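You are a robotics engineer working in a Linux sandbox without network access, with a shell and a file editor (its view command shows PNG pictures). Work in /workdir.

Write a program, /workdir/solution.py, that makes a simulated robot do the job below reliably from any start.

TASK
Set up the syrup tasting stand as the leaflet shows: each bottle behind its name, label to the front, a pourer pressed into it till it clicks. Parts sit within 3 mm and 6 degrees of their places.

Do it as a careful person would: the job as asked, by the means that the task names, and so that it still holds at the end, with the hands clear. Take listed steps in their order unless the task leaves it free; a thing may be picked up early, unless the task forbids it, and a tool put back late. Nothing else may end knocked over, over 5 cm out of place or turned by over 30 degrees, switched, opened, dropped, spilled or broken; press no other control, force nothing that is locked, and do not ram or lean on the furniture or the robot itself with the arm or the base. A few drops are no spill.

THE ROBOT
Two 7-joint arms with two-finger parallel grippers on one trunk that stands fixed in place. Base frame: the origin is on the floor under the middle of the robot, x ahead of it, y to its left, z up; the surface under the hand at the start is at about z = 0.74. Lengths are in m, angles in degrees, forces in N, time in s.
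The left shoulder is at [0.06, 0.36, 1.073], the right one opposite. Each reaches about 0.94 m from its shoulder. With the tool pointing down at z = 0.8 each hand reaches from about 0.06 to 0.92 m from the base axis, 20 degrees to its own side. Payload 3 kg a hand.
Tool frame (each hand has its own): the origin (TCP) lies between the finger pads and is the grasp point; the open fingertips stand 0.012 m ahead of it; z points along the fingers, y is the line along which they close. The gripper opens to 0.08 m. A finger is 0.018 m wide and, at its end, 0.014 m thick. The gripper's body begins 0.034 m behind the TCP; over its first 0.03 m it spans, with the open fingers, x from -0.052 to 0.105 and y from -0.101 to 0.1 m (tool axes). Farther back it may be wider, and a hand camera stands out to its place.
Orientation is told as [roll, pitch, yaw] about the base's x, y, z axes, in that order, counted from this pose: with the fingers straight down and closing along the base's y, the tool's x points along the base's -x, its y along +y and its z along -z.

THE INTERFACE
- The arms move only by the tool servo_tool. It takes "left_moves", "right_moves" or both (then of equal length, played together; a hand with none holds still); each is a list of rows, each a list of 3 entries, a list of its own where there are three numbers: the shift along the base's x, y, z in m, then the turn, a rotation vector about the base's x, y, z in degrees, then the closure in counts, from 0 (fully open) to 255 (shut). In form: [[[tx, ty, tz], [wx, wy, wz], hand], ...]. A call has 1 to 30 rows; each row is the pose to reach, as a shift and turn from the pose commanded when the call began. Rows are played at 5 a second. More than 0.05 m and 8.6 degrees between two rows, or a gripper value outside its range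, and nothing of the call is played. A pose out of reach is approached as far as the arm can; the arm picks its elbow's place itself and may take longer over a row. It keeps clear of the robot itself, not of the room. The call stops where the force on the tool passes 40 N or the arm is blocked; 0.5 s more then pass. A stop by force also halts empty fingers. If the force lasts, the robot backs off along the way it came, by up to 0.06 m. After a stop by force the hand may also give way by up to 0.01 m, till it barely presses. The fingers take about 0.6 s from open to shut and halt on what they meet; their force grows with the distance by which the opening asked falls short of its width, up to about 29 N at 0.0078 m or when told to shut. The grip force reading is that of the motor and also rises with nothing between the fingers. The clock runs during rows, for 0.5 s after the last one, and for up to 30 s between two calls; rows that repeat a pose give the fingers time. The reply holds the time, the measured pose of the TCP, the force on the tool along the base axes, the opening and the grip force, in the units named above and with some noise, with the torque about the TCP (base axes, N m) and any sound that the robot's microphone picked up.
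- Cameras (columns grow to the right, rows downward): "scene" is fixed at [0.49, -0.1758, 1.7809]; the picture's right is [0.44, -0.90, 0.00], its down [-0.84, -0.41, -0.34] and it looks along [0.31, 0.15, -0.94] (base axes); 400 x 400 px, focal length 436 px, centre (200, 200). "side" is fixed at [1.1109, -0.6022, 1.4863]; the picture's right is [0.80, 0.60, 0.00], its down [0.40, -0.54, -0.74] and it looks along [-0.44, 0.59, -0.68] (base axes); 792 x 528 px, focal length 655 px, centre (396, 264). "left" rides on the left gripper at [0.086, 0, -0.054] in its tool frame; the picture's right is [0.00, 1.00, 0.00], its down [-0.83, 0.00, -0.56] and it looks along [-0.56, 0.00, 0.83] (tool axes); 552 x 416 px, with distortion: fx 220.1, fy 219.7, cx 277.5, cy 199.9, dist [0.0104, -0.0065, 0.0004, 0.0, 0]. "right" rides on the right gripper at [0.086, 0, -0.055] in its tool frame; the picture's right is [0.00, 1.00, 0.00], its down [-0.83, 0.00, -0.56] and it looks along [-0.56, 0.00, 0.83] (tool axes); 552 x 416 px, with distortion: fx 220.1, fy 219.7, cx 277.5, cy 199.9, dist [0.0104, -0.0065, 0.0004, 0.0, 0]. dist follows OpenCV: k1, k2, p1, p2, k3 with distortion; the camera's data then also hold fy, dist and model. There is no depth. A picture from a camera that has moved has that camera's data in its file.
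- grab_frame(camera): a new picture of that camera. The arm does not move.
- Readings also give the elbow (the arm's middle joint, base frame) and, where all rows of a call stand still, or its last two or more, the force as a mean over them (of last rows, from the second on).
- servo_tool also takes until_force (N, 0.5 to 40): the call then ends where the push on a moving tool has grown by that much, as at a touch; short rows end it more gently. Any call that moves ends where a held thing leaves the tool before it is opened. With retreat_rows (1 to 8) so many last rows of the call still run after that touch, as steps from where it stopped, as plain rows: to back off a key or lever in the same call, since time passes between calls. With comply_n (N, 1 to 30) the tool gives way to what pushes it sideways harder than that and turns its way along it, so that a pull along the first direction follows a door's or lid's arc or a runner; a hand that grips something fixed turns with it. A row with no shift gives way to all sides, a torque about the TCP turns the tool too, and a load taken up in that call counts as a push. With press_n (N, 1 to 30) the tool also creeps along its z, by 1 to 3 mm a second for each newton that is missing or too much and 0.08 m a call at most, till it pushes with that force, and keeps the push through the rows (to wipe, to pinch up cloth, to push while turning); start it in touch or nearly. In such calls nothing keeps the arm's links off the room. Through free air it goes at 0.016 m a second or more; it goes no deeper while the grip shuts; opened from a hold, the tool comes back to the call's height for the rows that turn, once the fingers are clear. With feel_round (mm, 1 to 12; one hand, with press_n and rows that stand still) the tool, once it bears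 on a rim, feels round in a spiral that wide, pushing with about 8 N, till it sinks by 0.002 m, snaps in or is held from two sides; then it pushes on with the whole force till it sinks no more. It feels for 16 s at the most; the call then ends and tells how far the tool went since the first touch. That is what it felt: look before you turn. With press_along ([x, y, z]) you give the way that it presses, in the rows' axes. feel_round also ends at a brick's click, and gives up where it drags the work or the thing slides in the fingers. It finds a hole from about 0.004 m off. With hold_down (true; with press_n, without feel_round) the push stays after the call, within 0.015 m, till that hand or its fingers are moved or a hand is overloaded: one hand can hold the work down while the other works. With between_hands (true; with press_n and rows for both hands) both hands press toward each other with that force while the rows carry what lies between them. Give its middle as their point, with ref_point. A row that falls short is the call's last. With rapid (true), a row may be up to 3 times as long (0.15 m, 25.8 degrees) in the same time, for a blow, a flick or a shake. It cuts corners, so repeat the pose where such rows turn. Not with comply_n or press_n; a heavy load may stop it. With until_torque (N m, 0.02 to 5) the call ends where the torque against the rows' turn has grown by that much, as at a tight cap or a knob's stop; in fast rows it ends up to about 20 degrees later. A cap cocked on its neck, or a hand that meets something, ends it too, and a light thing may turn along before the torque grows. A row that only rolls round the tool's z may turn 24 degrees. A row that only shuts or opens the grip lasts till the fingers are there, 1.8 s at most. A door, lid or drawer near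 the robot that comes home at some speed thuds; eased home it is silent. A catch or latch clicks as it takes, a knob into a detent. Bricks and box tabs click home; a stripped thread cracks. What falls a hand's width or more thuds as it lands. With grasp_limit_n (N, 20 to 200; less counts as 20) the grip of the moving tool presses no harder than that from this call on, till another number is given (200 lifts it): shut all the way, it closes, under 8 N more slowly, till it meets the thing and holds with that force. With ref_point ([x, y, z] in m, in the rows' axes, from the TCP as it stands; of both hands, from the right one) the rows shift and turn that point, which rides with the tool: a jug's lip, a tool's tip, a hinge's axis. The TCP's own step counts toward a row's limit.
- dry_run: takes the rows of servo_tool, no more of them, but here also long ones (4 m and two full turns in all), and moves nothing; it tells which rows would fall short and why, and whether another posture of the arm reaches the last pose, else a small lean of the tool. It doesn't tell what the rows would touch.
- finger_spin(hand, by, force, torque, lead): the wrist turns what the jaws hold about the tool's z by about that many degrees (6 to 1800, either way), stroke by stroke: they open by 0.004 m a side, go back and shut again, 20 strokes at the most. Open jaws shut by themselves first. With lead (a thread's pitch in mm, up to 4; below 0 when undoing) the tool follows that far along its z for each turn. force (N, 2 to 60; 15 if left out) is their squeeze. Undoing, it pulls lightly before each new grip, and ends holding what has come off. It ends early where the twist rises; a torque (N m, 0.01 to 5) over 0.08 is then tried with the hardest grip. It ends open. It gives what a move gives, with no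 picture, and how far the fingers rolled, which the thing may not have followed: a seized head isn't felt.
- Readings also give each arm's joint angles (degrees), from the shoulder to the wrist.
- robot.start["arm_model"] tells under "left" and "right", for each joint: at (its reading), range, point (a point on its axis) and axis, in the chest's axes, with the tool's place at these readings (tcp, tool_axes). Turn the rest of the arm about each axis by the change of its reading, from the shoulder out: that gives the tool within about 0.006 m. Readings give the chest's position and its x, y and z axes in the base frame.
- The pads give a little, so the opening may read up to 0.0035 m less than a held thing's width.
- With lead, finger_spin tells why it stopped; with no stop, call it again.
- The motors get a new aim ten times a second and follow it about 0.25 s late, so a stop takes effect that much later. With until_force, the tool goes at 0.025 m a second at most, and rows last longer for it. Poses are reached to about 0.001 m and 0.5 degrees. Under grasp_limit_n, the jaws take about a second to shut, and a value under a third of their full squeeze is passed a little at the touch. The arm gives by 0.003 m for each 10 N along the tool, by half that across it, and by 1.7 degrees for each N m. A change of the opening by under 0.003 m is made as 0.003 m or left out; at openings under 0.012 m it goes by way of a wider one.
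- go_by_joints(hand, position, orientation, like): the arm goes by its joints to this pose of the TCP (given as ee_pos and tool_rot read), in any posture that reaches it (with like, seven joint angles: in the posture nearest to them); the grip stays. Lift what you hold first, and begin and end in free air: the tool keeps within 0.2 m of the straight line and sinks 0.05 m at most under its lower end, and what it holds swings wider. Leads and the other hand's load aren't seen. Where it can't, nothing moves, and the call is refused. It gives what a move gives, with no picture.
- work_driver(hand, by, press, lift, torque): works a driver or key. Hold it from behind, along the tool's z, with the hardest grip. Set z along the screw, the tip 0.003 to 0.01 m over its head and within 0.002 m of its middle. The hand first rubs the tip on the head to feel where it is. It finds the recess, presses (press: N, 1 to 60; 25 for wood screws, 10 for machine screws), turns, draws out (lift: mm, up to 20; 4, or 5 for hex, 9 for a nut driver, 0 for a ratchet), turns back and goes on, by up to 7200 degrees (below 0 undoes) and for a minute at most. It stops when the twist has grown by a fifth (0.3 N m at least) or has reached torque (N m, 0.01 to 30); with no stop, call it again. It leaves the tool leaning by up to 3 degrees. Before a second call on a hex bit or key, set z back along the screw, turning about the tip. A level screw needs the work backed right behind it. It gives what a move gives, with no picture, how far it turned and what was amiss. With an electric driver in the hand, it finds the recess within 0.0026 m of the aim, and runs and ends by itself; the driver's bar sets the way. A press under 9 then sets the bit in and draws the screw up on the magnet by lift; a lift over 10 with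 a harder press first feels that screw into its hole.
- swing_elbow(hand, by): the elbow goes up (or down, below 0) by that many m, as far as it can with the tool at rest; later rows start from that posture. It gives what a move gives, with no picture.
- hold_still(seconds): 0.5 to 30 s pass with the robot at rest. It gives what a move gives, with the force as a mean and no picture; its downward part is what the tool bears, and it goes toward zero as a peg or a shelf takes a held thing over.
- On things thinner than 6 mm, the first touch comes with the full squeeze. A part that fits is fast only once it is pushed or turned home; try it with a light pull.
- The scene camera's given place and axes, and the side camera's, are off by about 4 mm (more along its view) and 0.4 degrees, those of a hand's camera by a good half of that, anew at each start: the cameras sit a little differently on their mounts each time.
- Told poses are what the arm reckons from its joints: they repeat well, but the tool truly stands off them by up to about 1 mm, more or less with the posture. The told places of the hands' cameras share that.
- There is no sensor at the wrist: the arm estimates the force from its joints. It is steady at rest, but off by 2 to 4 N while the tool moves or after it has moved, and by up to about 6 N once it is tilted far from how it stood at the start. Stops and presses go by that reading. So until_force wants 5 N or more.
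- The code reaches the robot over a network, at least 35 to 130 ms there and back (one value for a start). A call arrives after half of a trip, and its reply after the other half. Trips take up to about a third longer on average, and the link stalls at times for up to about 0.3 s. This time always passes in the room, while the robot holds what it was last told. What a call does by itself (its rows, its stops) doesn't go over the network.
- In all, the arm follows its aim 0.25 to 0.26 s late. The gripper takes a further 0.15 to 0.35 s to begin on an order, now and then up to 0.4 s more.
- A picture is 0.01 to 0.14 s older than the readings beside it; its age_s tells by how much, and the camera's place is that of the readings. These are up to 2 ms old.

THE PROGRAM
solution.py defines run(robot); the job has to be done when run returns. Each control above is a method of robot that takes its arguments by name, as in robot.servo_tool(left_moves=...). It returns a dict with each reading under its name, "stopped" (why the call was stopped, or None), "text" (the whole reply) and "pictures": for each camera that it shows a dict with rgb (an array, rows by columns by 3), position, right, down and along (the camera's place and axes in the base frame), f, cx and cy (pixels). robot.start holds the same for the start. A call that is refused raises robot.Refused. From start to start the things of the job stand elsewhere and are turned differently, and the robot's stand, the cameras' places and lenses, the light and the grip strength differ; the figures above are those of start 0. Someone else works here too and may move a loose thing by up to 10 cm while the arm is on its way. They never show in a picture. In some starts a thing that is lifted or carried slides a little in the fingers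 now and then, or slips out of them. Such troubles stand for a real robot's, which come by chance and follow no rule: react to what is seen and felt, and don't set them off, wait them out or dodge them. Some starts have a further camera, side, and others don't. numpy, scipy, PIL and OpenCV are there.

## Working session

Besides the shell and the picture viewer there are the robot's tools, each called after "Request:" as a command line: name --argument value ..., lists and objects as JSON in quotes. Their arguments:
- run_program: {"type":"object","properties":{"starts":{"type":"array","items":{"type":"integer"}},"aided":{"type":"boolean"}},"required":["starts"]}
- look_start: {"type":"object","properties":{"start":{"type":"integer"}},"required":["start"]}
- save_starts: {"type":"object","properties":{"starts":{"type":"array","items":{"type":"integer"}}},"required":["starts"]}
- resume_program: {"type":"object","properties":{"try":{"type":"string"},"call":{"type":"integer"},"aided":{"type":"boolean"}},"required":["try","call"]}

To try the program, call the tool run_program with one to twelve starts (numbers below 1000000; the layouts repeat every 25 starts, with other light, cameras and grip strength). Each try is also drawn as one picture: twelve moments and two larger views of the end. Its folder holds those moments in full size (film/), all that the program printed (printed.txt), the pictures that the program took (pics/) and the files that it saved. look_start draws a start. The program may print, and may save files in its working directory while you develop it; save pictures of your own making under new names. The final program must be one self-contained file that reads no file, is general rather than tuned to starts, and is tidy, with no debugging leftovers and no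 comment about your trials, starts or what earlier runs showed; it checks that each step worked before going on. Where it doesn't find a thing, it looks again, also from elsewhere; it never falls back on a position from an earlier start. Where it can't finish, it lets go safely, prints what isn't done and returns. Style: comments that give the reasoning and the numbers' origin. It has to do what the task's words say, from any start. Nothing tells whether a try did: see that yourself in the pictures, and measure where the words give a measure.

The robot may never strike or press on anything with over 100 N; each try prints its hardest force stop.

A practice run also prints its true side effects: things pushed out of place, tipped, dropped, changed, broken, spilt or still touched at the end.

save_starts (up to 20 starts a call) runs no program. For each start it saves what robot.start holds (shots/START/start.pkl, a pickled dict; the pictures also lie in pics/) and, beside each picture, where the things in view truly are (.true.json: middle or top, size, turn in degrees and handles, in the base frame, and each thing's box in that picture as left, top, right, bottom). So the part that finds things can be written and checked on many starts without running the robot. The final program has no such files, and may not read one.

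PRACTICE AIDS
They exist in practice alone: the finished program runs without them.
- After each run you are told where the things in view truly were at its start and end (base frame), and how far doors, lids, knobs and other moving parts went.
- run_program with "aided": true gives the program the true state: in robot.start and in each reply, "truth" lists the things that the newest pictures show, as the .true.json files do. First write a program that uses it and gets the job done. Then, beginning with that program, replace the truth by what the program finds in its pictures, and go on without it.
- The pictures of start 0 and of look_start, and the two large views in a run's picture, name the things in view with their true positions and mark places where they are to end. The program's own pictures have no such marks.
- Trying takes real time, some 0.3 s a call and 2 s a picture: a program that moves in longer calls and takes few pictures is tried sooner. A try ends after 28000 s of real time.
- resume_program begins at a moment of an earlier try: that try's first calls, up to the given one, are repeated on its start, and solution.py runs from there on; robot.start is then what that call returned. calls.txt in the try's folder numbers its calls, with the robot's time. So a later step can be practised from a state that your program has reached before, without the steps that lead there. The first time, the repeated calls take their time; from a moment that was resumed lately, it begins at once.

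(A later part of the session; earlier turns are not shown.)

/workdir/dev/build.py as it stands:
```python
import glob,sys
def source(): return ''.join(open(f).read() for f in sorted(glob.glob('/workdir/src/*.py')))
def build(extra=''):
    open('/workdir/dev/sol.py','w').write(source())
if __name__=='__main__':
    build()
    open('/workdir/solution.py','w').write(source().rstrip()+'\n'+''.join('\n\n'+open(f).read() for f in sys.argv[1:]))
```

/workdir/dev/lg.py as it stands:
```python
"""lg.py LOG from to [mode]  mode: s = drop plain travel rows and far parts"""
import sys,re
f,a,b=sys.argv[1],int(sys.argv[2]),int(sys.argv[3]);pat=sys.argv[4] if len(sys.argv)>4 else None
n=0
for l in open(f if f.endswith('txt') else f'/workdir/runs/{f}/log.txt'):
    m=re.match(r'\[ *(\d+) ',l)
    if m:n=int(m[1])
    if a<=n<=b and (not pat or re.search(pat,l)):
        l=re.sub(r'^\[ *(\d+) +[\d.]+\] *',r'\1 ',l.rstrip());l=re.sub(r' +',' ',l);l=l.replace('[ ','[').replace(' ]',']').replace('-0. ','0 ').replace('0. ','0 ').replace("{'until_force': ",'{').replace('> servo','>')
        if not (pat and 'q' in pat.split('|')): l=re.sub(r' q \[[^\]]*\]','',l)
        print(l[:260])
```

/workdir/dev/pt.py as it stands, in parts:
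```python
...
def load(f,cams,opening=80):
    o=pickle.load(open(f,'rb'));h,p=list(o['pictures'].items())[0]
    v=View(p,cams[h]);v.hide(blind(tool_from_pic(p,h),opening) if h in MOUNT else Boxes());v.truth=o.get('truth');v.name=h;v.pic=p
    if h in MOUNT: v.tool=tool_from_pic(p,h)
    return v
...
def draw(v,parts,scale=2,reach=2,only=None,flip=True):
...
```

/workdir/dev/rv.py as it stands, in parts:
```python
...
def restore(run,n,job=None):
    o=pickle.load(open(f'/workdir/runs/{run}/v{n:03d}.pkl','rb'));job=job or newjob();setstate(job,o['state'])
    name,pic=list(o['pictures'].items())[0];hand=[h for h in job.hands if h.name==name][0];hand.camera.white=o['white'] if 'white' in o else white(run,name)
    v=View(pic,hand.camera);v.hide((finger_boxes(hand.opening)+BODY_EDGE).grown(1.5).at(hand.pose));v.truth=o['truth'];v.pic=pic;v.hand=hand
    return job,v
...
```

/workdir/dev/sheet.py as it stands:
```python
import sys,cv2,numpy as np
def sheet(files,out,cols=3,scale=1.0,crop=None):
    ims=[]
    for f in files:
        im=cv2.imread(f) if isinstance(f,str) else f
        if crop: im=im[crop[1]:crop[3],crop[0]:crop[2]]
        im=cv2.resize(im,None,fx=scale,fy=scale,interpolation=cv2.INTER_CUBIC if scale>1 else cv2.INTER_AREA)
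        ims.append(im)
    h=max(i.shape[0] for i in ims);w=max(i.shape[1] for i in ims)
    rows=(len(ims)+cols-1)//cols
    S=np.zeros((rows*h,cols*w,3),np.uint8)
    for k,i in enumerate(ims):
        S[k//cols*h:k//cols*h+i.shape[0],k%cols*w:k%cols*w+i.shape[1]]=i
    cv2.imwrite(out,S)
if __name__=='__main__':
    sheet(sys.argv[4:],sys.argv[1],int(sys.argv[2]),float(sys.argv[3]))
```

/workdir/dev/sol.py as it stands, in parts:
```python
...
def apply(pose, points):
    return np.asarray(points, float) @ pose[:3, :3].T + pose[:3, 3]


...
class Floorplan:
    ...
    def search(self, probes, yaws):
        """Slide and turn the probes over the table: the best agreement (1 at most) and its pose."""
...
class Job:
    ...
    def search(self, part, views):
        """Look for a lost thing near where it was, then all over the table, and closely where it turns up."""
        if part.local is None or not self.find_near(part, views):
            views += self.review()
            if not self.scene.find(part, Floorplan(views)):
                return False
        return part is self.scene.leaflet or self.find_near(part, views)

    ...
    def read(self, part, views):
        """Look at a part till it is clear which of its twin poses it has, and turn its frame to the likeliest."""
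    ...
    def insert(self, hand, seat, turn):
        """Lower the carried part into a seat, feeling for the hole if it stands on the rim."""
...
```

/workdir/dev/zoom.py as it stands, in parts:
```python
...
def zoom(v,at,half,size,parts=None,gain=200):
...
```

```bash
cd /workdir && python3 dev/lg.py 020_start71 71 135 '' | grep -v -E '^ |make_way|^[0-9]+ fit 1v.*(bottle|base)' | cut -c1-170 | head -70; ls runs/020_start71/ | grep -v pkl | head; cat dev/zoom.py dev/rv.py
```

```text
71 look #21 left (756.7,115.6,1030.9 y-79.7 l20.0) open 80.0
71 fit 1v #21:
71 find drip grid .
71 fit 3v #21: drip grid d[1.7 -17. -0.][0 0 -7.8] n204 s0.21 E[-11.7 0.2 -26.] l0 -7.8 t0
71 fit 3v #21: drip grid d[9. 10.8 0.][0 0 1.7] n61 s0.41 E[1.9 -12.7 -26.] l0 4.9 t0
71 fit 3v #21: drip grid d[1.7 0.7 2.3][-2.7 -3.2 -1.4] n1030 s0.40 E[-5.1 -9.2 9.1] l73 4.2 t0
71 fit 3v #21: drip grid d[-0.2 -10.1 5.4][-43. -0.3 2.2] n1476 s0.68 E[2.5 2.8 3.5] l40 0.3 t0
71 fit 3v #21: drip grid d[1.7 4.8 10.9][30.8 0 0.3] n1225 s0.65 E[-0.5 -0.8 3.3] l64 -179.7 t0
71 fit 3v #21: drip grid d[-2.2 3.1 6.][2.1 0 -0.9] n652 s0.88 E[3. 2.4 5.8] l128 -179.9 t0
71 fit 3v #21: drip grid d[-1.8 8.4 12.6][35.1 -0.7 1.] n1222 s0.67 E[0 -0.5 3.5] l71 -179.4 t0
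71 fit 3v #21: drip grid d[-4. 11.9 4.7][45.4 1.7 1.5] n1482 s0.68 E[2.4 3.2 3.1] l33 -179.6 t0
71 fit 3v #21: drip grid d[0.2 9.3 0.9][32.3 -0.3 -0.] n1738 s0.89 E[8. -5.9 0.1] l1 -179.6 t0
71 fit 3v #21: drip grid d[0.3 9.3 1.][32.3 -0.3 -0.] n1752 s0.89 E[-8.3 5.8 0.1] l1 -179.6 t0
71 = True 5.8s
71 = True 8.3s
71 find_near drip grid .
71 = True 0.0s
71 = True 8.3s
71 = None 8.3s
71 rescue drip grid
71 fill right drip grid G(30.0,0.0,21.4 y0.0 l10.0)w29.4 turn 180 cost 1.4
71 pick_up right drip grid G(30.0,0.0,21.4 y0.0 l10.0)w29.4 turn 180 cost 1.4
71 take right drip grid G(30.0,0.0,21.4 y0.0 l10.0)w29.4
72 > l 16r [529.5 559.8 1050.9] [0 -0.2 -0.1] F [0.3 -1.8 1.5] w80.0
73 > r 19r [582.9 -367.6 975.6] [-0.2 0.8 125.7] F [1.1 0 -3.6] w80.0
74 > r 12r [777.6 -38.4 866.5] [-0.6 10 144.3] F [-0.6 0.2 -1.4] w80.0
75 look #22 right (777.7,-38.2,866.9 y144.4 l10.0) open 80.0
75 fit 1v #22:
75 fit 1v #22: drip grid d[-0.5 0.2 0.][0 0 0.1] n558 s0.91 E[8.3 -6.3 0.1] l1 -179.5 t0
75 fit 1v #22: drip grid d[-0.5 0.2 0.][0 0 0.1] n558 s0.91 E[8.3 -6.3 0.1] l1 -179.5 t0
75 fit 1v #22: drip grid d[1.6 0.2 0.][0 0 0.1] n584 s0.89 E[0.1 -0.5 0.1] l1 -179.6 t0
75 fit 1v #22: drip grid d[-2.5 0.2 -0.][0 0 0.] n532 s0.88 E[16.5 -12.1 0.1] l1 -179.6 t0
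75 fit 1v #22: drip grid d[-0.5 -2.7 -0.][0 0 -0.] n558 s0.66 E[5.4 -10.5 0.1] l1 -179.6 t0
75 fit 1v #22: drip grid d[-0.5 3.3 0.][0 0 -0.] n558 s0.66 E[11.2 -2.3 0.1] l1 -179.6 t0
75 fit 1v #22: drip grid d[-0.5 0.2 0.][0 0 0.1] n558 s0.91 E[8.3 -6.3 0.1] l1 -179.5 t0
76 > r 4r [779.3 -40.4 815.6] [-0.7 10.1 144.3] F [1.2 0.7 -1.] w80.0
77 look #23 right (779.4,-40.6,815.8 y144.3 l10.0) open 80.0
77 fit 1v #23:
77 fit 1v #23: drip grid d[0 0.1 0.][0 0 -0.1] n522 s0.88 E[8.3 -6.4 0.1] l1 -179.6 t0
77 fit 1v #23: drip grid d[0 0.1 0.][0 0 -0.1] n522 s0.88 E[8.3 -6.4 0.1] l1 -179.6 t0
77 fit 1v #23: drip grid d[2. 0.1 0.][0 0 -0.1] n548 s0.88 E[0.1 -0.6 0.1] l1 -179.6 t0
77 fit 1v #23: drip grid d[-2. 0.1 -0.][0 0 -0.1] n496 s0.89 E[16.4 -12.2 0.1] l1 -179.6 t0
77 fit 1v #23: drip grid d[0 -2.9 -0.][0 0 -0.1] n522 s0.65 E[5.4 -10.4 0.1] l1 -179.7 t0
77 fit 1v #23: drip grid d[0 3.3 0.][0 0 -0.1] n522 s0.66 E[11.1 -2.5 0.1] l1 -179.7 t0
77 fit 1v #23: drip grid d[0 0.1 0.][0 0 -0.1] n522 s0.88 E[8.3 -6.4 0.1] l1 -179.6 t0
78 > r 1r [779.2 -40.4 815.8] [-1.2 10.1 144.2] F [1.2 1.2 -0.4] w42.0
79 > r 3r {7.0} [778.6 -38.7 816.7] [-1.2 10.1 144.2] F [1.7 -0.1 -0.8] w42.0
80 > r 8r {7.0} [778.8 -38.4 788.4] [-1.2 10.1 144.2] F [2.4 1.4 -2.1] w42.0
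81 > r 1r [778.3 -38.5 788.4] [-1.1 10.4 144.3] F [1.6 2.9 -1.6] w29.4
81 = (778.5,-39.4,816.3 y144.3 l10.1) 1.9s
82 > r 5r [778.1 -39.3 809.1] [-1.1 10.3 144.2] F [1. 1.1 -2.4] w29.4
82 insert right the drip grid in its trough 180
83 > r 6r [808.8 -82. 810.9] [-0.1 10.6 166.1] F [0 0.9 -0.9] w29.4
83 measure right base
84 look #24 right (808.8,-82.0,810.4 y166.1 l10.5) open 29.4
84 fit 1v #24: jaws d[0 0 -0.5][0 0 0.] n405 s0.86 E[10.6 -2.3 0.8] l0 -179.9 t1
84 fit 1v #24: jaws d[0 0 -0.6][0 0 0.1] n407 s0.81 E[10.6 -2.4 0.9] l0 -180.0 t1
84 fit 1v #24: jaws d[-0.3 0 -4.3][0 2.5 0.1] n441 s0.43 E[10.9 -2.4 -1.1] l3 -180.0 t1
84 fit 1v #24: jaws d[0 0 -6.6][0 4.3 0.1] n467 s0.39 E[11.5 -2.6 -4.8] l4 180.0 t1
84 fit 1v #24: jaws d[0.4 -0.2 -2.2][0 1.4 -0.5] n496 s0.19 E[11.5 -2. -17.8] l2 -179.4 t1
84 fit 1v #24: jaws d[-1.2 0.2 1.5][0 0.4 0.1] n522 s0.19 E[9.6 -2.2 -29.] l1 180.0 t1
84 fit 1v #24:
85 > r 6r {7.0} [809.5 -83.2 791.6] [-0.1 10.4 165.5] F [0.1 0.9 -0.9] w29.4
86 > r 11r {7.0} [809.5 -82.8 785.9] [-0.2 10.4 165.7] F [-0.4 1.1 -1.3] w29.4 stopped in row 9 (right hand): the force on the tool changed by as much as was asked; the c
87 > r 10r {'press_n': 12, 'press_along': [0, 0, -1], 'feel_round': 3} [807.5 -84.4 782.8] [0.1 10.7 162.1] F [-4.8 -1.6 5.4] w29.4
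87 TEXT right joints allow a turn about the tool's z of: [270.0, -90.0] | the right tool went since the first touch: [-0.002, -0.0017, -0.0033]
88 > r 2r [807.5 -84.4 782.8] [0.1 10.7 162.1] F [-2.3 -0.2 1.6] w29.4
88 release right drip grid 42
89 > r 1r [807.5 -84.4 782.7] [0.2 10.7 162.2] F [-0.6 0.4 -1.9] w42.3
90 > r 5r [807.4 -84.7 808.4] [0.2 10.7 162.2] F [0.7 0.1 -2.4] w42.3
calls.txt
film
film.png
log.txt
pics
printed.txt
solution.py
"""zoom.py out half scale cols x,y,z RUN n n ... : crops round a world point; suffix 'o' on n draws the overlay"""
import sys;sys.path.insert(0,'/workdir/dev')
from rv import *
def zoom(v,at,half,size,parts=None,gain=200):
    at=np.array(at,float);c=v.pixels(at);r=half*v.focal[0]/((at-v.eye)@v.pose[:3,2]);k=size/(2*r)
    M=np.array([[-k,0,size/2+k*c[0]],[0,-k,size/2+k*c[1]]])
    im=cv2.warpAffine(np.clip(v.rgb[...,::-1]*gain,0,255).astype(np.uint8),M,(size,size),flags=cv2.INTER_CUBIC)
    for p in parts or ():
        pts,g,off,cl=v.edges(p,together(o.boxes.grown(1) for o in v.all if o is not p and o.known),2)
        for uv,o,q in zip(v.pixels(pts),off,cl):
            cv2.circle(im,tuple(int(x*16) for x in M@(*uv,1)),20,(0,255,0) if abs(o)<1 and q>.3 else (0,0,255) if q>.3 else (255,128,0),-1,cv2.LINE_AA,4)
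    return im
if __name__=='__main__':
    out,half,size,cols=sys.argv[1],*map(int,sys.argv[2:5]);ims=[]
    for a in sys.argv[5:]:
        if ',' in a: at=eval(a);continue
        if '_' in a: run=a;continue
        job,v=restore(run,int(a.rstrip('o')));v.all=job.scene.parts
        ims.append(zoom(v,at,half,size,[p for p in v.all if p.known] if a.endswith('o') else None))
    sheet(ims,out,cols,1)
"""restore a logged view: job, view = restore('011_start5', 28)"""
import sys;sys.path.insert(0,'/workdir/dev')
from pt import *
import geo,types
def newjob(s=5): return Job(types.SimpleNamespace(start=geo.start(s)))
def setstate(job,st):
    pool=list(job.scene.parts);P=[]
    for n,*_ in st['parts']:
        p=[q for q in pool if q.name==n][0];pool.remove(p);P.append(p)
    H=P+[h.jaws for h in job.hands];seats=[s for x in job.planner.steps for s in x]
    for p,(n,l,h,lost,seat) in zip(P,st['parts']): p.nominal=l if h is not None and (seat is not None or h>=len(P)) or p.nominal is None else p.nominal;p.local,p.holder,p.lost,p.seat=l,None if h is None else H[h],lost,None if seat is None else seats[seat]
    for h,(l,j,o,ld,c,i) in zip(job.hands,st['hands']): h.aim=h.local=l;h.jaws.local=j;h.opening=o;h.load=None if ld is None else P[ld];h.camera.correction=c;h.camera.information=i
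    job.scene.unread={P[k] for k in st['unread']};job.scene.front_edge=st['edge']
_W={}
def white(run,name):
    if (run,name) not in _W:
        o=pickle.load(open(f'/workdir/runs/{run}/v{1 if name=="left" else 6:03d}.pkl','rb'));c=Camera(1,1);View(o['pictures'][name],c);_W[run,name]=c.white
    return _W[run,name]
def restore(run,n,job=None):
    o=pickle.load(open(f'/workdir/runs/{run}/v{n:03d}.pkl','rb'));job=job or newjob();setstate(job,o['state'])
    name,pic=list(o['pictures'].items())[0];hand=[h for h in job.hands if h.name==name][0];hand.camera.white=o['white'] if 'white' in o else white(run,name)
    v=View(pic,hand.camera);v.hide((finger_boxes(hand.opening)+BODY_EDGE).grown(1.5).at(hand.pose));v.truth=o['truth'];v.pic=pic;v.hand=hand
    return job,v
if __name__=='__main__':
    out,cols,scale=sys.argv[1],int(sys.argv[2]),float(sys.argv[3]);ims=[]
    for a in sys.argv[4:]:
        if not a.isdigit(): run=a;continue
        job,v=restore(run,int(a));ims.append(draw(v,job.scene.parts,2))
    sheet(ims,out,cols,scale/2)
```

```bash
cd /workdir && cat > /tmp/a.py <<'E'
import sys;sys.path.insert(0,'/workdir/dev')
from zoom import *
ims=[]
for n in (21,22,24):
    job,v=restore('020_start71',n)
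    ims.append(draw(v,job.scene.parts if n>21 else [],2))
job,v=restore('020_start71',25);ims.append(draw(v,[],2))
sheet(ims,'/workdir/v/a.png',2,0.7)
E
python3 /tmp/a.py; cat dev/pt.py | head -40
```

```text
import sys;sys.path.insert(0,'/workdir/dev')
import build;build.build()
import sol
from sol import *
import pickle,time,glob
from sheet import sheet
np.set_printoptions(precision=2,suppress=True,linewidth=200)
MOUNT={'left':(85.5,0,-54.3),'right':(85.6,0,-55.5)}
def tool_from_pic(p,h):
    Ct=np.array([[0,1,0],[-0.8268,0,-0.5625],[-0.5625,0,0.8268]]).T
    R=np.array([p['right'],p['down'],p['along']]).T@Ct.T
    T=np.eye(4);T[:3,:3]=R;T[:3,3]=1000*p['position']-R@MOUNT[h];return T
def blind(tool,opening):
    return (finger_boxes(opening)+BODY_EDGE).grown(1.5).at(tool)
def load(f,cams,opening=80):
    o=pickle.load(open(f,'rb'));h,p=list(o['pictures'].items())[0]
    v=View(p,cams[h]);v.hide(blind(tool_from_pic(p,h),opening) if h in MOUNT else Boxes());v.truth=o.get('truth');v.name=h;v.pic=p
    if h in MOUNT: v.tool=tool_from_pic(p,h)
    return v
def newcams(): return {'left':Camera(2.5,.25),'right':Camera(2.5,.25),'scene':Camera(5,.4),'side':Camera(5,.4)}
def shape_of(n):
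    if 'bottle' in n: return bottle_shape(n.split()[0])
    return {'tasting stand base':base_shape,'sign post':post_shape,'drip grid':grid_shape,'tasting sign':sign_shape,'syrup pourer':pourer_shape,
     'pourer block':lambda:wooden_block(140,90,20),'sign rest':lambda:wooden_block(120,44,20),'post block':lambda:wooden_block(130,50,24)}[n]()
def true_parts(views):
    T={}
    for v in views:
        for t in v.truth: T[t['name'],tuple(np.round(t['centre'],2))]=t
    P=[]
    for t in T.values():
        c=np.array(t['centre'])*1000;z=t['foot_top_z'][0]*1000
        p=Part(t['name'],shape_of(t['name']),standing(c[0],c[1],z,t['yaw']))
        if 'syrup' in t['name']: p.local=p.local@frame((0,.5,0))
        p.true=p.local.copy();P.append(p)
    return P
def draw(v,parts,scale=2,reach=2,only=None,flip=True):
    im=cv2.resize(np.clip(v.rgb[...,::-1]*200,0,255).astype(np.uint8),None,fx=scale,fy=scale,interpolation=cv2.INTER_CUBIC)
    parts=[p for p in parts if p.known]
    for p in only or parts:
        pts,g,off,cl=v.edges(p,together(o.boxes.grown(1) for o in parts if o is not p),reach)
```

View /workdir/v/a.png

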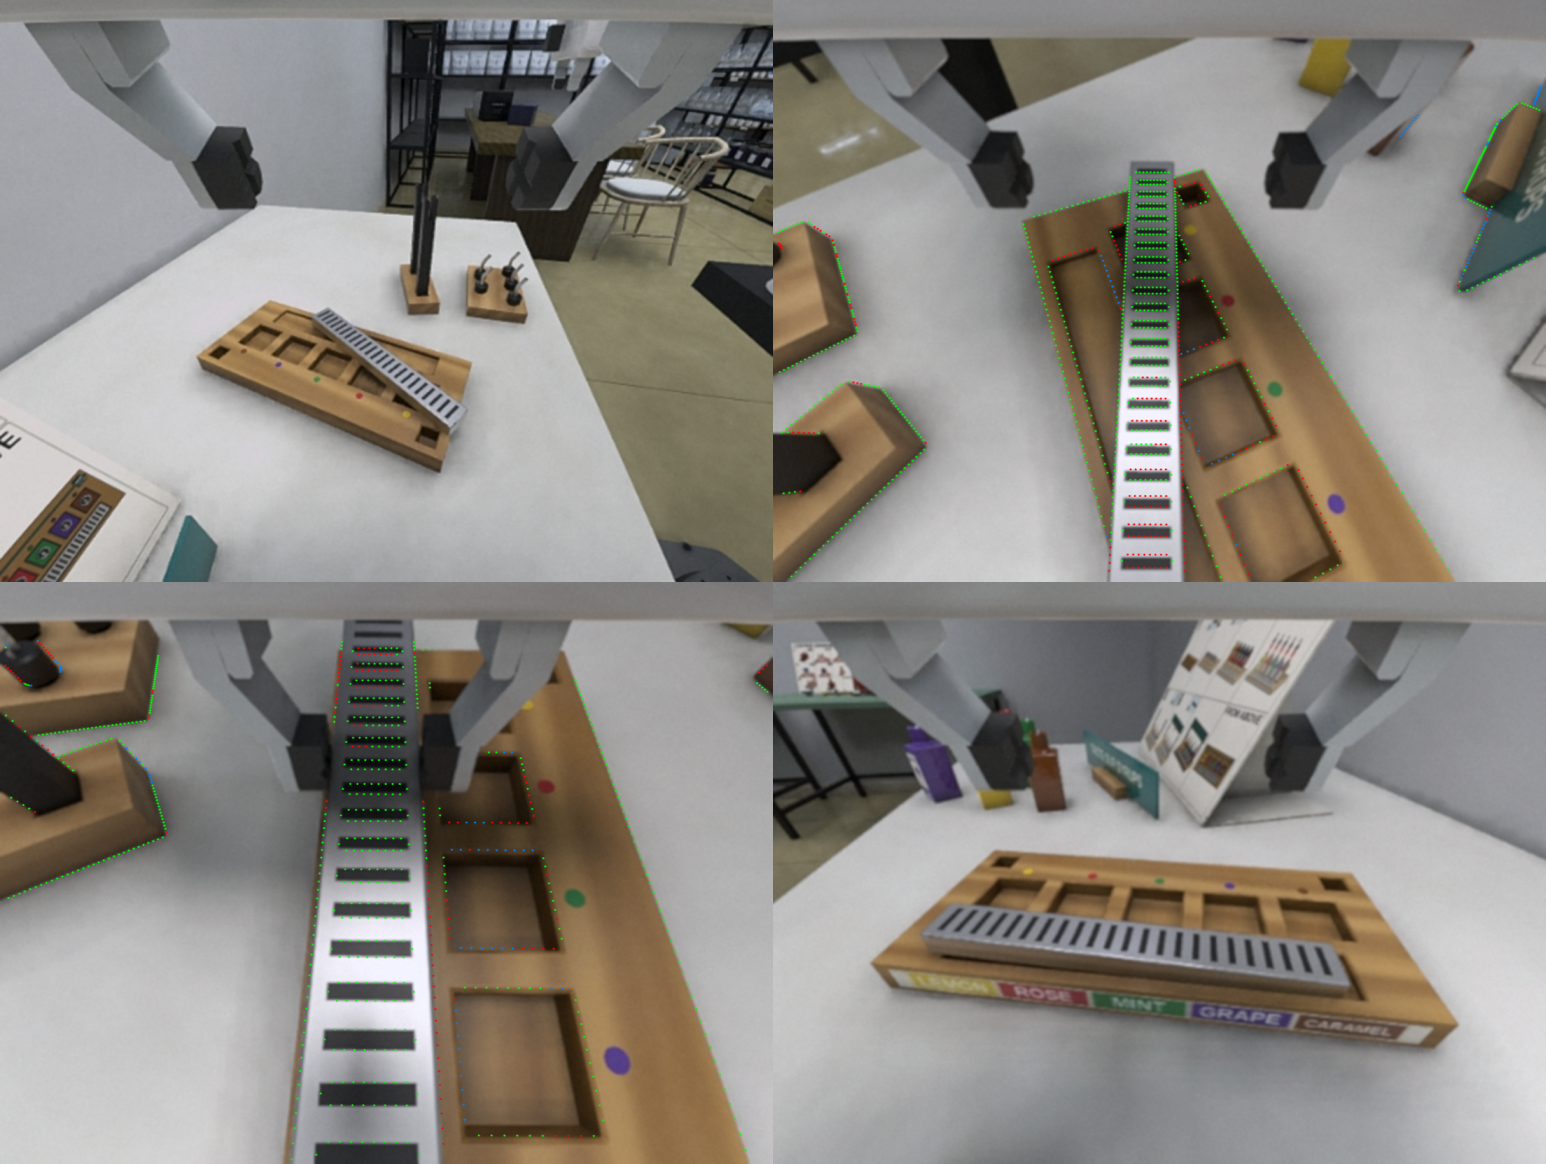

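```bash
cd /workdir && cat > dev/insp.py <<'E'
"""insp.py RUN... : the inspect fits of seated parts: worst per kind"""
import sys,re,glob,collections,numpy as np
for run in sorted(r for a in sys.argv[1:] for r in glob.glob(f'/workdir/runs/{a}*')):
    L=open(run+'/log.txt').read().splitlines();on=False;out=collections.defaultdict(list)
    for l in L:
        if l.startswith('['): on=bool(re.search(r'fit [234]v #\d+: *$',l))
        elif on and (m:=re.match(r' +(.*?) d\[(.*?)\]\[(.*?)\] n(\d+) s([\d.]+)',l)):
            out[m[1].split()[-1]].append((*map(float,m[2].split()),*map(float,m[3].split()),int(m[4]),float(m[5])))
    print(run[-11:],*[f"{k}: d{np.abs(v[:,:3]).max(0)} r{np.abs(v[:,3:6]).max(0)} s{v[:,7].min():.2f}" for k,v in ((k,np.array(v)) for k,v in out.items()) if k in sys.argv[0:0]+['grid','sign','post']],sep=' | ')
E
python3 dev/insp.py 018 019 020 | cut -c1-220
```

```text
018_start33 | grid: d[2.6 1.3 1.4] r[1.1 0.4 0.2] s0.95 | post: d[1.4 0.8 1.3] r[0.1 0.9 5.8] s0.69 | sign: d[0.2 0.1 1. ] r[1.  0.1 0.1] s0.76
019_start50 | grid: d[0.4 1.1 1. ] r[1.2 0.2 0.1] s0.98
019_start51 | grid: d[0.7 0.9 1.5] r[1.2 0.2 0.1] s0.96 | post: d[0.3 0.4 0.6] r[0.1 0.4 1.8] s0.77 | sign: d[0.3 0.8 1.5] r[0.6 0.2 0.1] s0.90
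019_start52 | grid: d[0.9 1.5 2.1] r[1.6 0.4 0.1] s0.98
019_start53 | grid: d[0.9 1.7 2. ] r[2.  0.3 0.1] s0.96 | post: d[2.7 1.1 1.9] r[0.1 1.  3.6] s0.75 | sign: d[0.1 0.9 1.4] r[0.6 0.1 0.1] s0.81
019_start54 | grid: d[0.2 1.  0.9] r[0.7 0.2 0.1] s0.98
019_start55 | grid: d[0.2 1.4 0.5] r[0.7 0.2 0.1] s0.97
019_start56 | grid: d[0.5 2.6 1.5] r[1.1 0.3 0.5] s0.76
019_start57 | grid: d[1.4 0.7 1. ] r[1.6 0.3 0.1] s0.74
019_start58 | grid: d[0.6 2.  1.5] r[1.8 0.4 0.2] s0.97 | post: d[0.9 0.6 1.2] r[0.1 0.7 1.3] s0.77 | sign: d[0.9 0.7 1.2] r[0.9 0.1 0.3] s0.86
019_start59 | grid: d[0.6 0.9 1.2] r[1.  0.2 0.2] s0.98
019_start60 | grid: d[1.7 1.1 1.6] r[0.4 0.2 0.2] s0.99
019_start61 | grid: d[0.2 0.2 0.2] r[0.1 0.1 0.1] s0.97
020_start62 | grid: d[0.3 0.7 0.7] r[1.  0.1 0.1] s0.96
020_start63 | grid: d[0.7 0.9 1.3] r[1.1 0.4 0.1] s0.95 | post: d[1.  1.3 0.9] r[0.1 0.6 6.4] s0.68
020_start64 | grid: d[0.3 0.9 0.9] r[0.7 0.3 0.1] s0.97
020_start65 | grid: d[0.7 1.  1.2] r[1.  0.5 0.1] s0.98 | post: d[2.9 0.8 1. ] r[0.2 1.1 4.6] s0.80
020_start66 | grid: d[0.7 0.4 0.6] r[1.7 0.3 0.2] s0.99
020_start67 | grid: d[1.1 1.3 2. ] r[1.2 0.4 0.3] s0.99 | post: d[0.9 0.6 0.6] r[0.1 0.5 3. ] s0.64
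020_start68 | grid: d[0.4 2.  1.6] r[1.6 0.5 0.2] s0.98 | post: d[1.9 1.4 1.2] r[0.2 0.8 2.7] s0.77 | sign: d[1.  0.9 0.1] r[0.8 0.  0. ] s0.89
020_start69 | grid: d[0.3 1.2 0.9] r[1.6 0.1 0.1] s0.97 | post: d[4.6 1.2 0.3] r[0.3 1.8 3.5] s0.59 | sign: d[0.1 0.6 0.5] r[0.6 0.  0. ] s0.74
020_start70
020_start71 | grid: d[1.5 2.2 2.1] r[0.8 1.6 0.6] s0.87 | post: d[2.7 1.3 0.8] r[0.1 0.8 6.8] s0.84 | sign: d[0.3 0.2 1.1] r[1.1 0.1 0.2] s0.88
020_start72 | grid: d[1.  1.2 1.7] r[1.3 0.5 0.4] s0.98 | post: d[1.3 0.7 0.6] r[0.2 0.5 4. ] s0.73 | sign: d[0.  1.5 1.5] r[0.8 0.1 0.1] s0.78
020_start73 | grid: d[0.6 1.3 1.3] r[1.2 0.3 0.2] s0.97 | post: d[0.9 1.7 0.7] r[0.5 0.3 4. ] s0.80 | sign: d[1.6 0.1 1.5] r[0.5 0.1 0.1] s0.93
```

```bash
cd /workdir && cat > dev/check.py <<'E'
"""check.py RUN... : true places of the seated parts in the base's frame, from the last views' truth"""
import sys,glob,pickle,numpy as np
np.set_printoptions(precision=1,suppress=True,linewidth=200)
for run in sorted(r for a in sys.argv[1:] for r in glob.glob(f'/workdir/runs/{a}*')):
    if 'set up' not in open(run+'/printed.txt').read(): continue
    T=pickle.load(open(sorted(glob.glob(run+'/v*.pkl'))[-1],'rb'))['truth']
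    b=[t for t in T if 'stand base' in t['name']][0];a=np.radians(b['yaw']);R=np.array([[np.cos(a),np.sin(a),0],[-np.sin(a),np.cos(a),0],[0,0,1]])
    out=[]
    for t in T:
        p=R@(np.array(t['centre'])-(*b['centre'][:2],.74))*1000;n=t['name'];y=(t['yaw']-b['yaw']+90)%180-90
        if 'post' in n and 'block' not in n: out.append(f"post{p-(140*np.sign(p[0]),50,93.5)}y{y:.0f}t{t.get('tilt',0)}")
        elif n=='tasting sign': out.append(f"sign{p-(0,50,183)}y{y:.0f}t{t.get('tilt',0)}")
        elif 'grid' in n: out.append(f"grid{p-(0,-43.5,28)}y{y:.0f}t{t.get('tilt',0)}")
    bo=np.array([[*(R@(np.array(t['centre'])-(*b['centre'][:2],.74))*1000),(t['yaw']-b['yaw']+180)%360-180] for t in T if 'taster' in t['name']])
    bo[:,0]=(bo[:,0]+28)%56-28;bo[:,1]-=6;bo[:,2]-=62
    print(run[-11:],*out,'bottles',np.abs(bo).max(0))
E
python3 dev/check.py 018 019 020
```

```text
018_start33 post[-0.1  0.6  0.5]y1t0 post[-0.2 -1.5  0.5]y0t0 grid[0.3 1.5 0. ]y0t0 sign[ 0.9 -0.  -1. ]y0t0 bottles [0.9 1.  0.  1. ]
019_start51 post[-0.  -0.8  0.5]y0t0 post[0.3 1.6 0.5]y0t0 grid[-0.2  0.7  0. ]y0t0 sign[-0.3  1.  -1. ]y0t0 bottles [0.7 1.4 0.  1. ]
019_start53 post[-0.9  0.5  1.5]y0t0 post[-0.9  0.4  0.5]y0t0 grid[-0.3  1.5  0. ]y0t0 sign[-0.9  1.  -1. ]y0t0 bottles [1.1 1.  0.  0. ]
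019_start58 post[0.4 0.4 0.5]y0t0 post[ 0.7 -1.3  0.5]y0t0 grid[0.7 0.4 0. ]y0t0 sign[ 2.6 -0.1 -1. ]y0t0 bottles [0.4 0.9 0.  1. ]
020_start68 post[-0.2  0.9  0.5]y0t0 post[-0.8 -0.7  0.5]y0t0 grid[1.  0.5 0. ]y0t0 sign[-0.5  0.1 -1. ]y0t0 bottles [0.6 0.9 0.  0. ]
020_start69 post[-0.3  0.9  0.5]y0t0 post[-0.2 -0.8  0.5]y0t0 grid[-0.5  0.5  0. ]y0t0 sign[-0.3  0.  -1. ]y0t0 bottles [0.8 0.9 0.  0. ]
020_start71 post[-0.   1.2  0.5]y0t0 post[ 0.4 -1.4  0.5]y0t0 grid[-7.   1.1  3. ]y0t1 sign[ 3.1  0.1 -1. ]y0t0 bottles [0.6 1.6 0.  1. ]
020_start72 post[-1.4 -1.   0.5]y0t0 post[-0.1  1.1  0.5]y1t0 grid[-0.5  1.5  0. ]y0t0 sign[-0.3  0.  -1. ]y1t0 bottles [0.8 1.1 0.  1. ]
020_start73 post[0.4 0.6 0.5]y0t0 post[-0.5 -0.4  0.5]y0t0 grid[-0.   0.1  0. ]y0t0 sign[ 1.3  0.6 -1. ]y0t0 bottles [1.  0.8 0.  0. ]
```

```bash
cd /workdir && for r in 020_start71 019_start58 020_start73; do n=$(python3 dev/lg.py $r 0 3000 'fill .* sign G' | tail -1 | cut -d' ' -f1); python3 dev/lg.py $r $n 3000 'fill|fit 1v #[0-9]+: [a-z]|> |^ (base|sign) d|look #' | awk '/fit 1v/{k=$3 $4; if(k!=p&&last)print last; last=$0; p=k; next}{if(last)print last; last=""; p=""; print}' | cut -c1-150 | tail -32 | head -24; echo; done
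```

```text
599 > l 14r [660.9 29.9 999.8] [-0.2 0 -14.7] F [0 1. -2.8] w79.8
600 > swing l 0r {'by': 0.2} [660.9 29.9 1000.] [-0.2 0 -14.7] F [-0.2 0.2 -1.1] w79.8
601 > swing l 0r {'by': 0.2} [660.9 29.8 999.8] [-0.2 0 -14.7] F [-0.1 0.3 -1.] w79.8
602 > swing l 0r {'by': 0.2} [660.9 29.8 999.8] [-0.2 0 -14.7] F [-0.1 0.3 -1.] w79.8
603 look #127 left (660.3,30.1,999.9 y-14.7 l0.2) open 79.8
604 > l 15r [660.7 29.9 1000.2] [0 -0.2 -105.1] F [1.4 0 0.6] w79.8
605 > swing l 0r {'by': 0.2} [660.5 29.6 999.8] [0 -0.2 -105.1] F [1.5 -0.6 0.6] w79.8
606 > swing l 0r {'by': 0.2} [660.5 29.7 999.9] [0 -0.2 -105.1] F [1.2 -0.3 0.7] w79.8
607 > swing l 0r {'by': 0.2} [660.5 29.7 999.8] [0 -0.2 -105.1] F [1.2 -0.4 0.7] w79.8
608 look #128 left (660.3,30.1,999.7 y-105.1 l0.1) open 79.8
609 > l 17r [530.5 559.9 1050.2] [0.1 0.2 0.1] F [1. 1.1 -0.3] w79.8
610 > swing l 0r {'by': 0.2} [530.1 559.1 1049.9] [0.1 0.3 0.] F [0.2 1.1 -0.6] w79.8
611 > r 12r [660.9 -480 1000.4] [-0.2 0 75.2] F [0 1.5 -1.2] w80.0
612 look #129 right (660.4,-480.4,1000.3 y75.1 l0.3) open 80.0
613 > r 13r [619.4 -299.7 1019.6] [0.1 0.1 0.1] F [1.1 1.6 0.2] w80.0
614 look #130 right (619.2,-299.8,1019.7 y0.1 l0.3) open 80.0
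615 > r 12r [659.9 -30.1 999.9] [-0.1 -0.1 -68.3] F [0.8 1.2 -2.2] w80.0
616 look #131 right (659.7,-30.2,999.6 y-68.3 l0.1) open 80.0
617 > r 14r [660.9 -30.4 1000.6] [-0.1 0 15.1] F [0.3 1.4 -2.8] w80.0
618 look #132 right (660.8,-30.1,1000.7 y15.1 l0.1) open 80.0
619 > r 15r [660.1 -30.2 999.7] [0.2 0 105.1] F [1.7 2.2 -3.] w80.0
620 look #133 right (659.7,-30.3,1000.0 y105.1 l0.2) open 80.0
621 > r 17r [530.3 -559.7 1049.5] [-0.1 0.4 0.2] F [2.2 1.3 -1.7] w80.0
622 > l 14r [629. 100.3 1128.2] [0 0 -59.7] F [1.3 2.5 -2.2] w79.8

523 > l 12r [818.8 183.4 866.8] [6. 0.1 -102.9] F [-1.3 0.5 1.5] w80.2
524 look #101 left (819.5,183.9,866.9 y-102.9 l6.1) open 80.2
524 fit 1v #101: sign rest d[2.7 5.1 -0.][0 0 1.6] n248 s0.13 E[-3.7 -1.4 -0.] l0 1.6 t0
525 > l 3r [819.3 185.2 841.] [6.1 0.1 -102.9] F [-0.9 0.7 0.7] w80.2
526 look #102 left (819.8,186.0,840.9 y-102.9 l6.0) open 80.2
526 fit 1v #102: sign rest d[-1.2 -2.3 -0.][0 0 0.9] n248 s0.02 E[-10 4.6 -0.] l0 0.9 t0
527 > l 1r [819.3 185.4 841.] [6.1 0.1 -102.9] F [-1. 1. 0.9] w39.1
528 > l 3r {7.0} [819.3 185.4 841.] [6.1 0.1 -102.9] F [-1. 1. 0.8] w39.1
529 > l 13r {7.0} [824.9 184.5 788.7] [6.1 0.1 -102.9] F [-0.8 0.3 1.7] w39.1
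530 > l 1r [824.7 184.5 788.7] [6.4 -0.2 -103.4] F [-1.2 -0.8 1.3] w3.4
531 > l 9r [819.5 185.3 840.3] [5.9 -0.2 -103.4] F [-0.3 0.1 3.6] w4.2
532 > l 6r [819.4 185.7 984.6] [5.9 -0.3 -103.4] F [0 -0.1 0.9] w4.2
533 > l 9r [651.9 -26. 985.3] [0.1 -0.2 -87.9] F [-2. 1.8 -1.2] w4.2
534 > l 3r [652.1 -25.9 985.1] [0.1 -0.2 -87.9] F [-2. 1.9 -1.2] w4.2
535 look #103 left (652.5,-25.4,984.9 y-87.9 l0.2) open 4.2
535 fit 1v #103: base d[0.8 3.2 -0.][0 0 0.2] n1009 s0.45 E[-5. 0.1 0.7] l0 -0.5 t0
536 > l 5r {7.0} [652.7 -26.8 971.3] [0.1 -1.2 -87.5] F [-1.1 0.9 1.4] w4.2
537 > l 22r {7.0} [653.1 -26.8 936.3] [0 -1.1 -87.4] F [-1.8 0.5 2.9] w4.2
538 > l 2r {7.0} [652.9 -27. 935.3] [0 -1.1 -87.4] F [-1.2 -0.2 4.] w4.2
539 > l 2r [652.8 -26.9 935.6] [0 -1.3 -87.4] F [-1.1 0.2 2.7] w4.2
540 > l 1r [652.9 -26.8 934.7] [0 -1.3 -87.4] F [-0.2 0.5 2.] w39.1
541 > l 7r [652.7 -26.3 986.8] [0 -1.3 -87.4] F [-0.6 -2. 0.3] w39.1
542 > l 7r [574.2 55.7 1127.5] [0 -0.2 -80.3] F [-0.8 -0.8 0.] w80.2
543 look #104 left (575.0,56.0,1127.1 y-80.3 l0.2) open 80.2

963 > l 14r [877.2 330.4 866.9] [17.1 -0.1 -89.9] F [-0.3 -0.2 -1.5] w79.6
964 look #217 left (876.7,331.2,866.5 y-90.0 l17.1) open 79.6
964 fit 1v #217: sign rest d[-0.3 1.1 -0.][0 0 2.5] n234 s0.09 E[-7.1 1.2 -0.] l0 2.4 t0
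965 > l 3r [876.8 330 841.5] [17.2 -0.1 -89.9] F [0 -0.4 0.5] w79.6
966 look #218 left (876.3,330.8,841.0 y-90.0 l17.1) open 79.6
966 fit 1v #218: sign rest d[0.2 -3.3 -0.][0 0 0.1] n182 s0.01 E[-12.4 0.8 -0.] l0 0.1 t0
967 > l 1r [876.7 330 841.4] [17.2 -0.1 -89.9] F [0 -0.4 0.4] w55.4
968 > l 3r {7.0} [875.8 330.6 841.2] [17.1 -0.1 -89.9] F [0.3 -0.1 0.3] w55.4
969 > l 13r {7.0} [890.5 330.1 792.2] [17. 0 -89.9] F [-0.5 -0.5 -1.1] w55.4
970 > l 1r [890.9 330.6 792.4] [16.9 0 -89.9] F [0.1 -1.4 0.2] w4.0
971 > l 7r [881.1 330.3 823.9] [17. 0 -89.9] F [0.1 -0.6 -2.4] w4.0
972 > l 9r [824.9 140.2 985.7] [10.6 -0.1 -68.4] F [-0.9 0.8 -2.6] w4.0
973 > l 5r [729.4 100.6 986.5] [-0.1 -0.1 -63.6] F [-0.1 0.6 -1.7] w4.0
974 look #219 left (729.1,101.4,986.0 y-63.7 l0.1) open 4.0
974 fit 1v #219: base d[-1.6 5.1 -0.][0 0 1.6] n1087 s0.49 E[-3.8 1.1 0.7] l0 1.7 t0
975 > l 6r {7.0} [730.3 100.9 968.7] [0 -0.1 -64.1] F [-0.5 1.4 0.5] w4.0
976 > l 22r {7.0} [730.4 100.8 936.4] [0.1 -0.1 -64.1] F [-0.2 0.5 5.] w4.0
977 > l 2r {7.0} [731.5 100.8 936.8] [0.1 -0.1 -64.1] F [-0.6 1.1 5.9] w4.0
978 > l 2r [731.2 100.9 936.8] [0.1 -0.1 -64.1] F [0 0.6 4.6] w4.0
979 > l 2r [730.8 100.8 936.6] [0 -0.1 -64.1] F [0.2 0.5 1.8] w4.0
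980 > l 1r [730.7 100.9 934.3] [0 0 -64.] F [0.1 1.3 -0.4] w55.8
981 > l 7r [730.3 101.2 984.7] [0 0 -64.] F [-0.4 -0.2 -0.5] w55.8
982 > l 15r [529.5 560.6 1047.8] [0 0.1 0.2] F [-0.8 -0.3 -1.2] w55.8
983 > r 17r [686.8 -9.8 1126.5] [0.2 0.2 100.4] F [-2.4 0.2 0.5] w79.6
```

```bash
cd /workdir && python3 dev/lg.py 020_start71 560 3000 'fill|inspect|fit [234]v|^ +(base|sign) d|!|look #' | tail -22 | cut -c1-150; cat > /tmp/a.py <<'E'
import sys;sys.path.insert(0,'/workdir/dev')
from zoom import *
ims=[];run='020_start71';N=len(glob.glob(f'/workdir/runs/{run}/v*.pkl'))
for n in (N-1,N):
    job,v=restore(run,n);v.all=job.scene.parts;S=job.scene
    print([(t['name'],t['centre'],t['yaw'],t['size']) for t in v.truth if t['name'] in('tasting sign','tasting stand base')])
    ims.append(cv2.resize(draw(v,[],1),(400,400)))
    for x in(-150,150): ims.append(zoom(v,apply(S.sign.pose,[x,0,30]),45,400,[S.sign]+S.posts))
sheet(ims,'/workdir/v/a.png',3,1)
E
python3 /tmp/a.py
```

```text
 base d[0.3 0.1 -0.][0 0 0.1] n1651 s0.51 E[0.4 0.4 0.8] l0 -0.4 t0
 base d[-0.6 -0.1 0.][0 0 -0.] n1680 s0.48 E[-0.2 1.1 0.8] l0 -0.5 t0
 base d[4.5 -0.2 -0.][0 0 0.2] n1396 s0.61 E[1.9 -3.5 0.7] l0 -0.3 t0
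 base d[-1.7 1. -0.][0 0 -0.1] n1280 s0.46 E[0.3 2.6 0.8] l0 -0.6 t0
 base d[0.1 -0.5 -0.][0 0 0.7] n1086 s0.54 E[-0.3 0.3 0.8] l0 0.2 t0
 base d[4. 0.4 -0.][0 0 0.4] n1393 s0.58 E[2.3 -2.7 0.7] l0 -0.1 t0
 base d[2. 0.2 -0.][0 0 0.7] n1703 s0.44 E[1.2 -1. 0.7] l0 0.2 t0
 base d[0.8 0 -0.][0 0 0.] n1711 s0.61 E[0.5 0 0.7] l0 -0.5 t0
620 inspect
623 look #134 left (628.6,101.0,1128.2 y-59.7 l0.2) open 79.8
 base d[4.4 -0.1 -0.][0 0 0.1] n1758 s0.67 E[2. -3.4 0.7] l0 -0.4 t0
 base d[0.2 -0.4 -0.][0 0 0.1] n1785 s0.83 E[-0.2 0.3 0.7] l0 -0.4 t0
 sign d[0.1 -1.2 -0.][0 0 0.1] n172 s0.81 E[-2.2 2.4 1.] l0 -0.4 t0
 base d[-0.6 -0.2 -0.][0 0 -0.2] n1788 s0.85 E[-0.7 0.8 0.7] l0 -0.6 t0
 sign d[2.7 0.6 -0.4][0.6 0.6 0.2] n172 s0.91 E[-0.5 -0.2 0.6] l1 -0.2 t0
626 look #135 right (686.6,-56.2,1126.7 y100.1 l0.2) open 80.0
 base d[2.8 0.7 -0.][0 0 0.1] n1745 s0.62 E[1.1 -1.4 0.7] l0 -0.5 t0
 base d[2. 0.5 0.][0 0 0.] n1741 s0.75 E[0.7 -0.8 0.7] l0 -0.6 t0
 sign d[3.3 -0.1 -0.][0 0 0.1] n172 s0.88 E[-0.5 0 1.] l0 -0.5 t0
626 fit 2v #135:
 base d[-1.4 -0.4 0.][0 0 -0.] n3531 s0.83 E[-0.3 0.3 0.7] l0 -0.6 t0
 sign d[0.3 0.2 1.1][1.1 0.1 0.2] n344 s0.88 E[-0.6 -0.4 2.1] l1 -0.3 t0
[('tasting stand base', [0.685, 0.033, 0.753], -63.0, [0.32, 0.136, 0.026]), ('tasting sign', [0.731, 0.053, 0.922], -63.0, [0.316, 0.004, 0.06])]
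[('tasting stand base', [0.685, 0.033, 0.753], -63.0, [0.32, 0.136, 0.026]), ('tasting sign', [0.731, 0.053, 0.922], -63.0, [0.316, 0.004, 0.06])]
```

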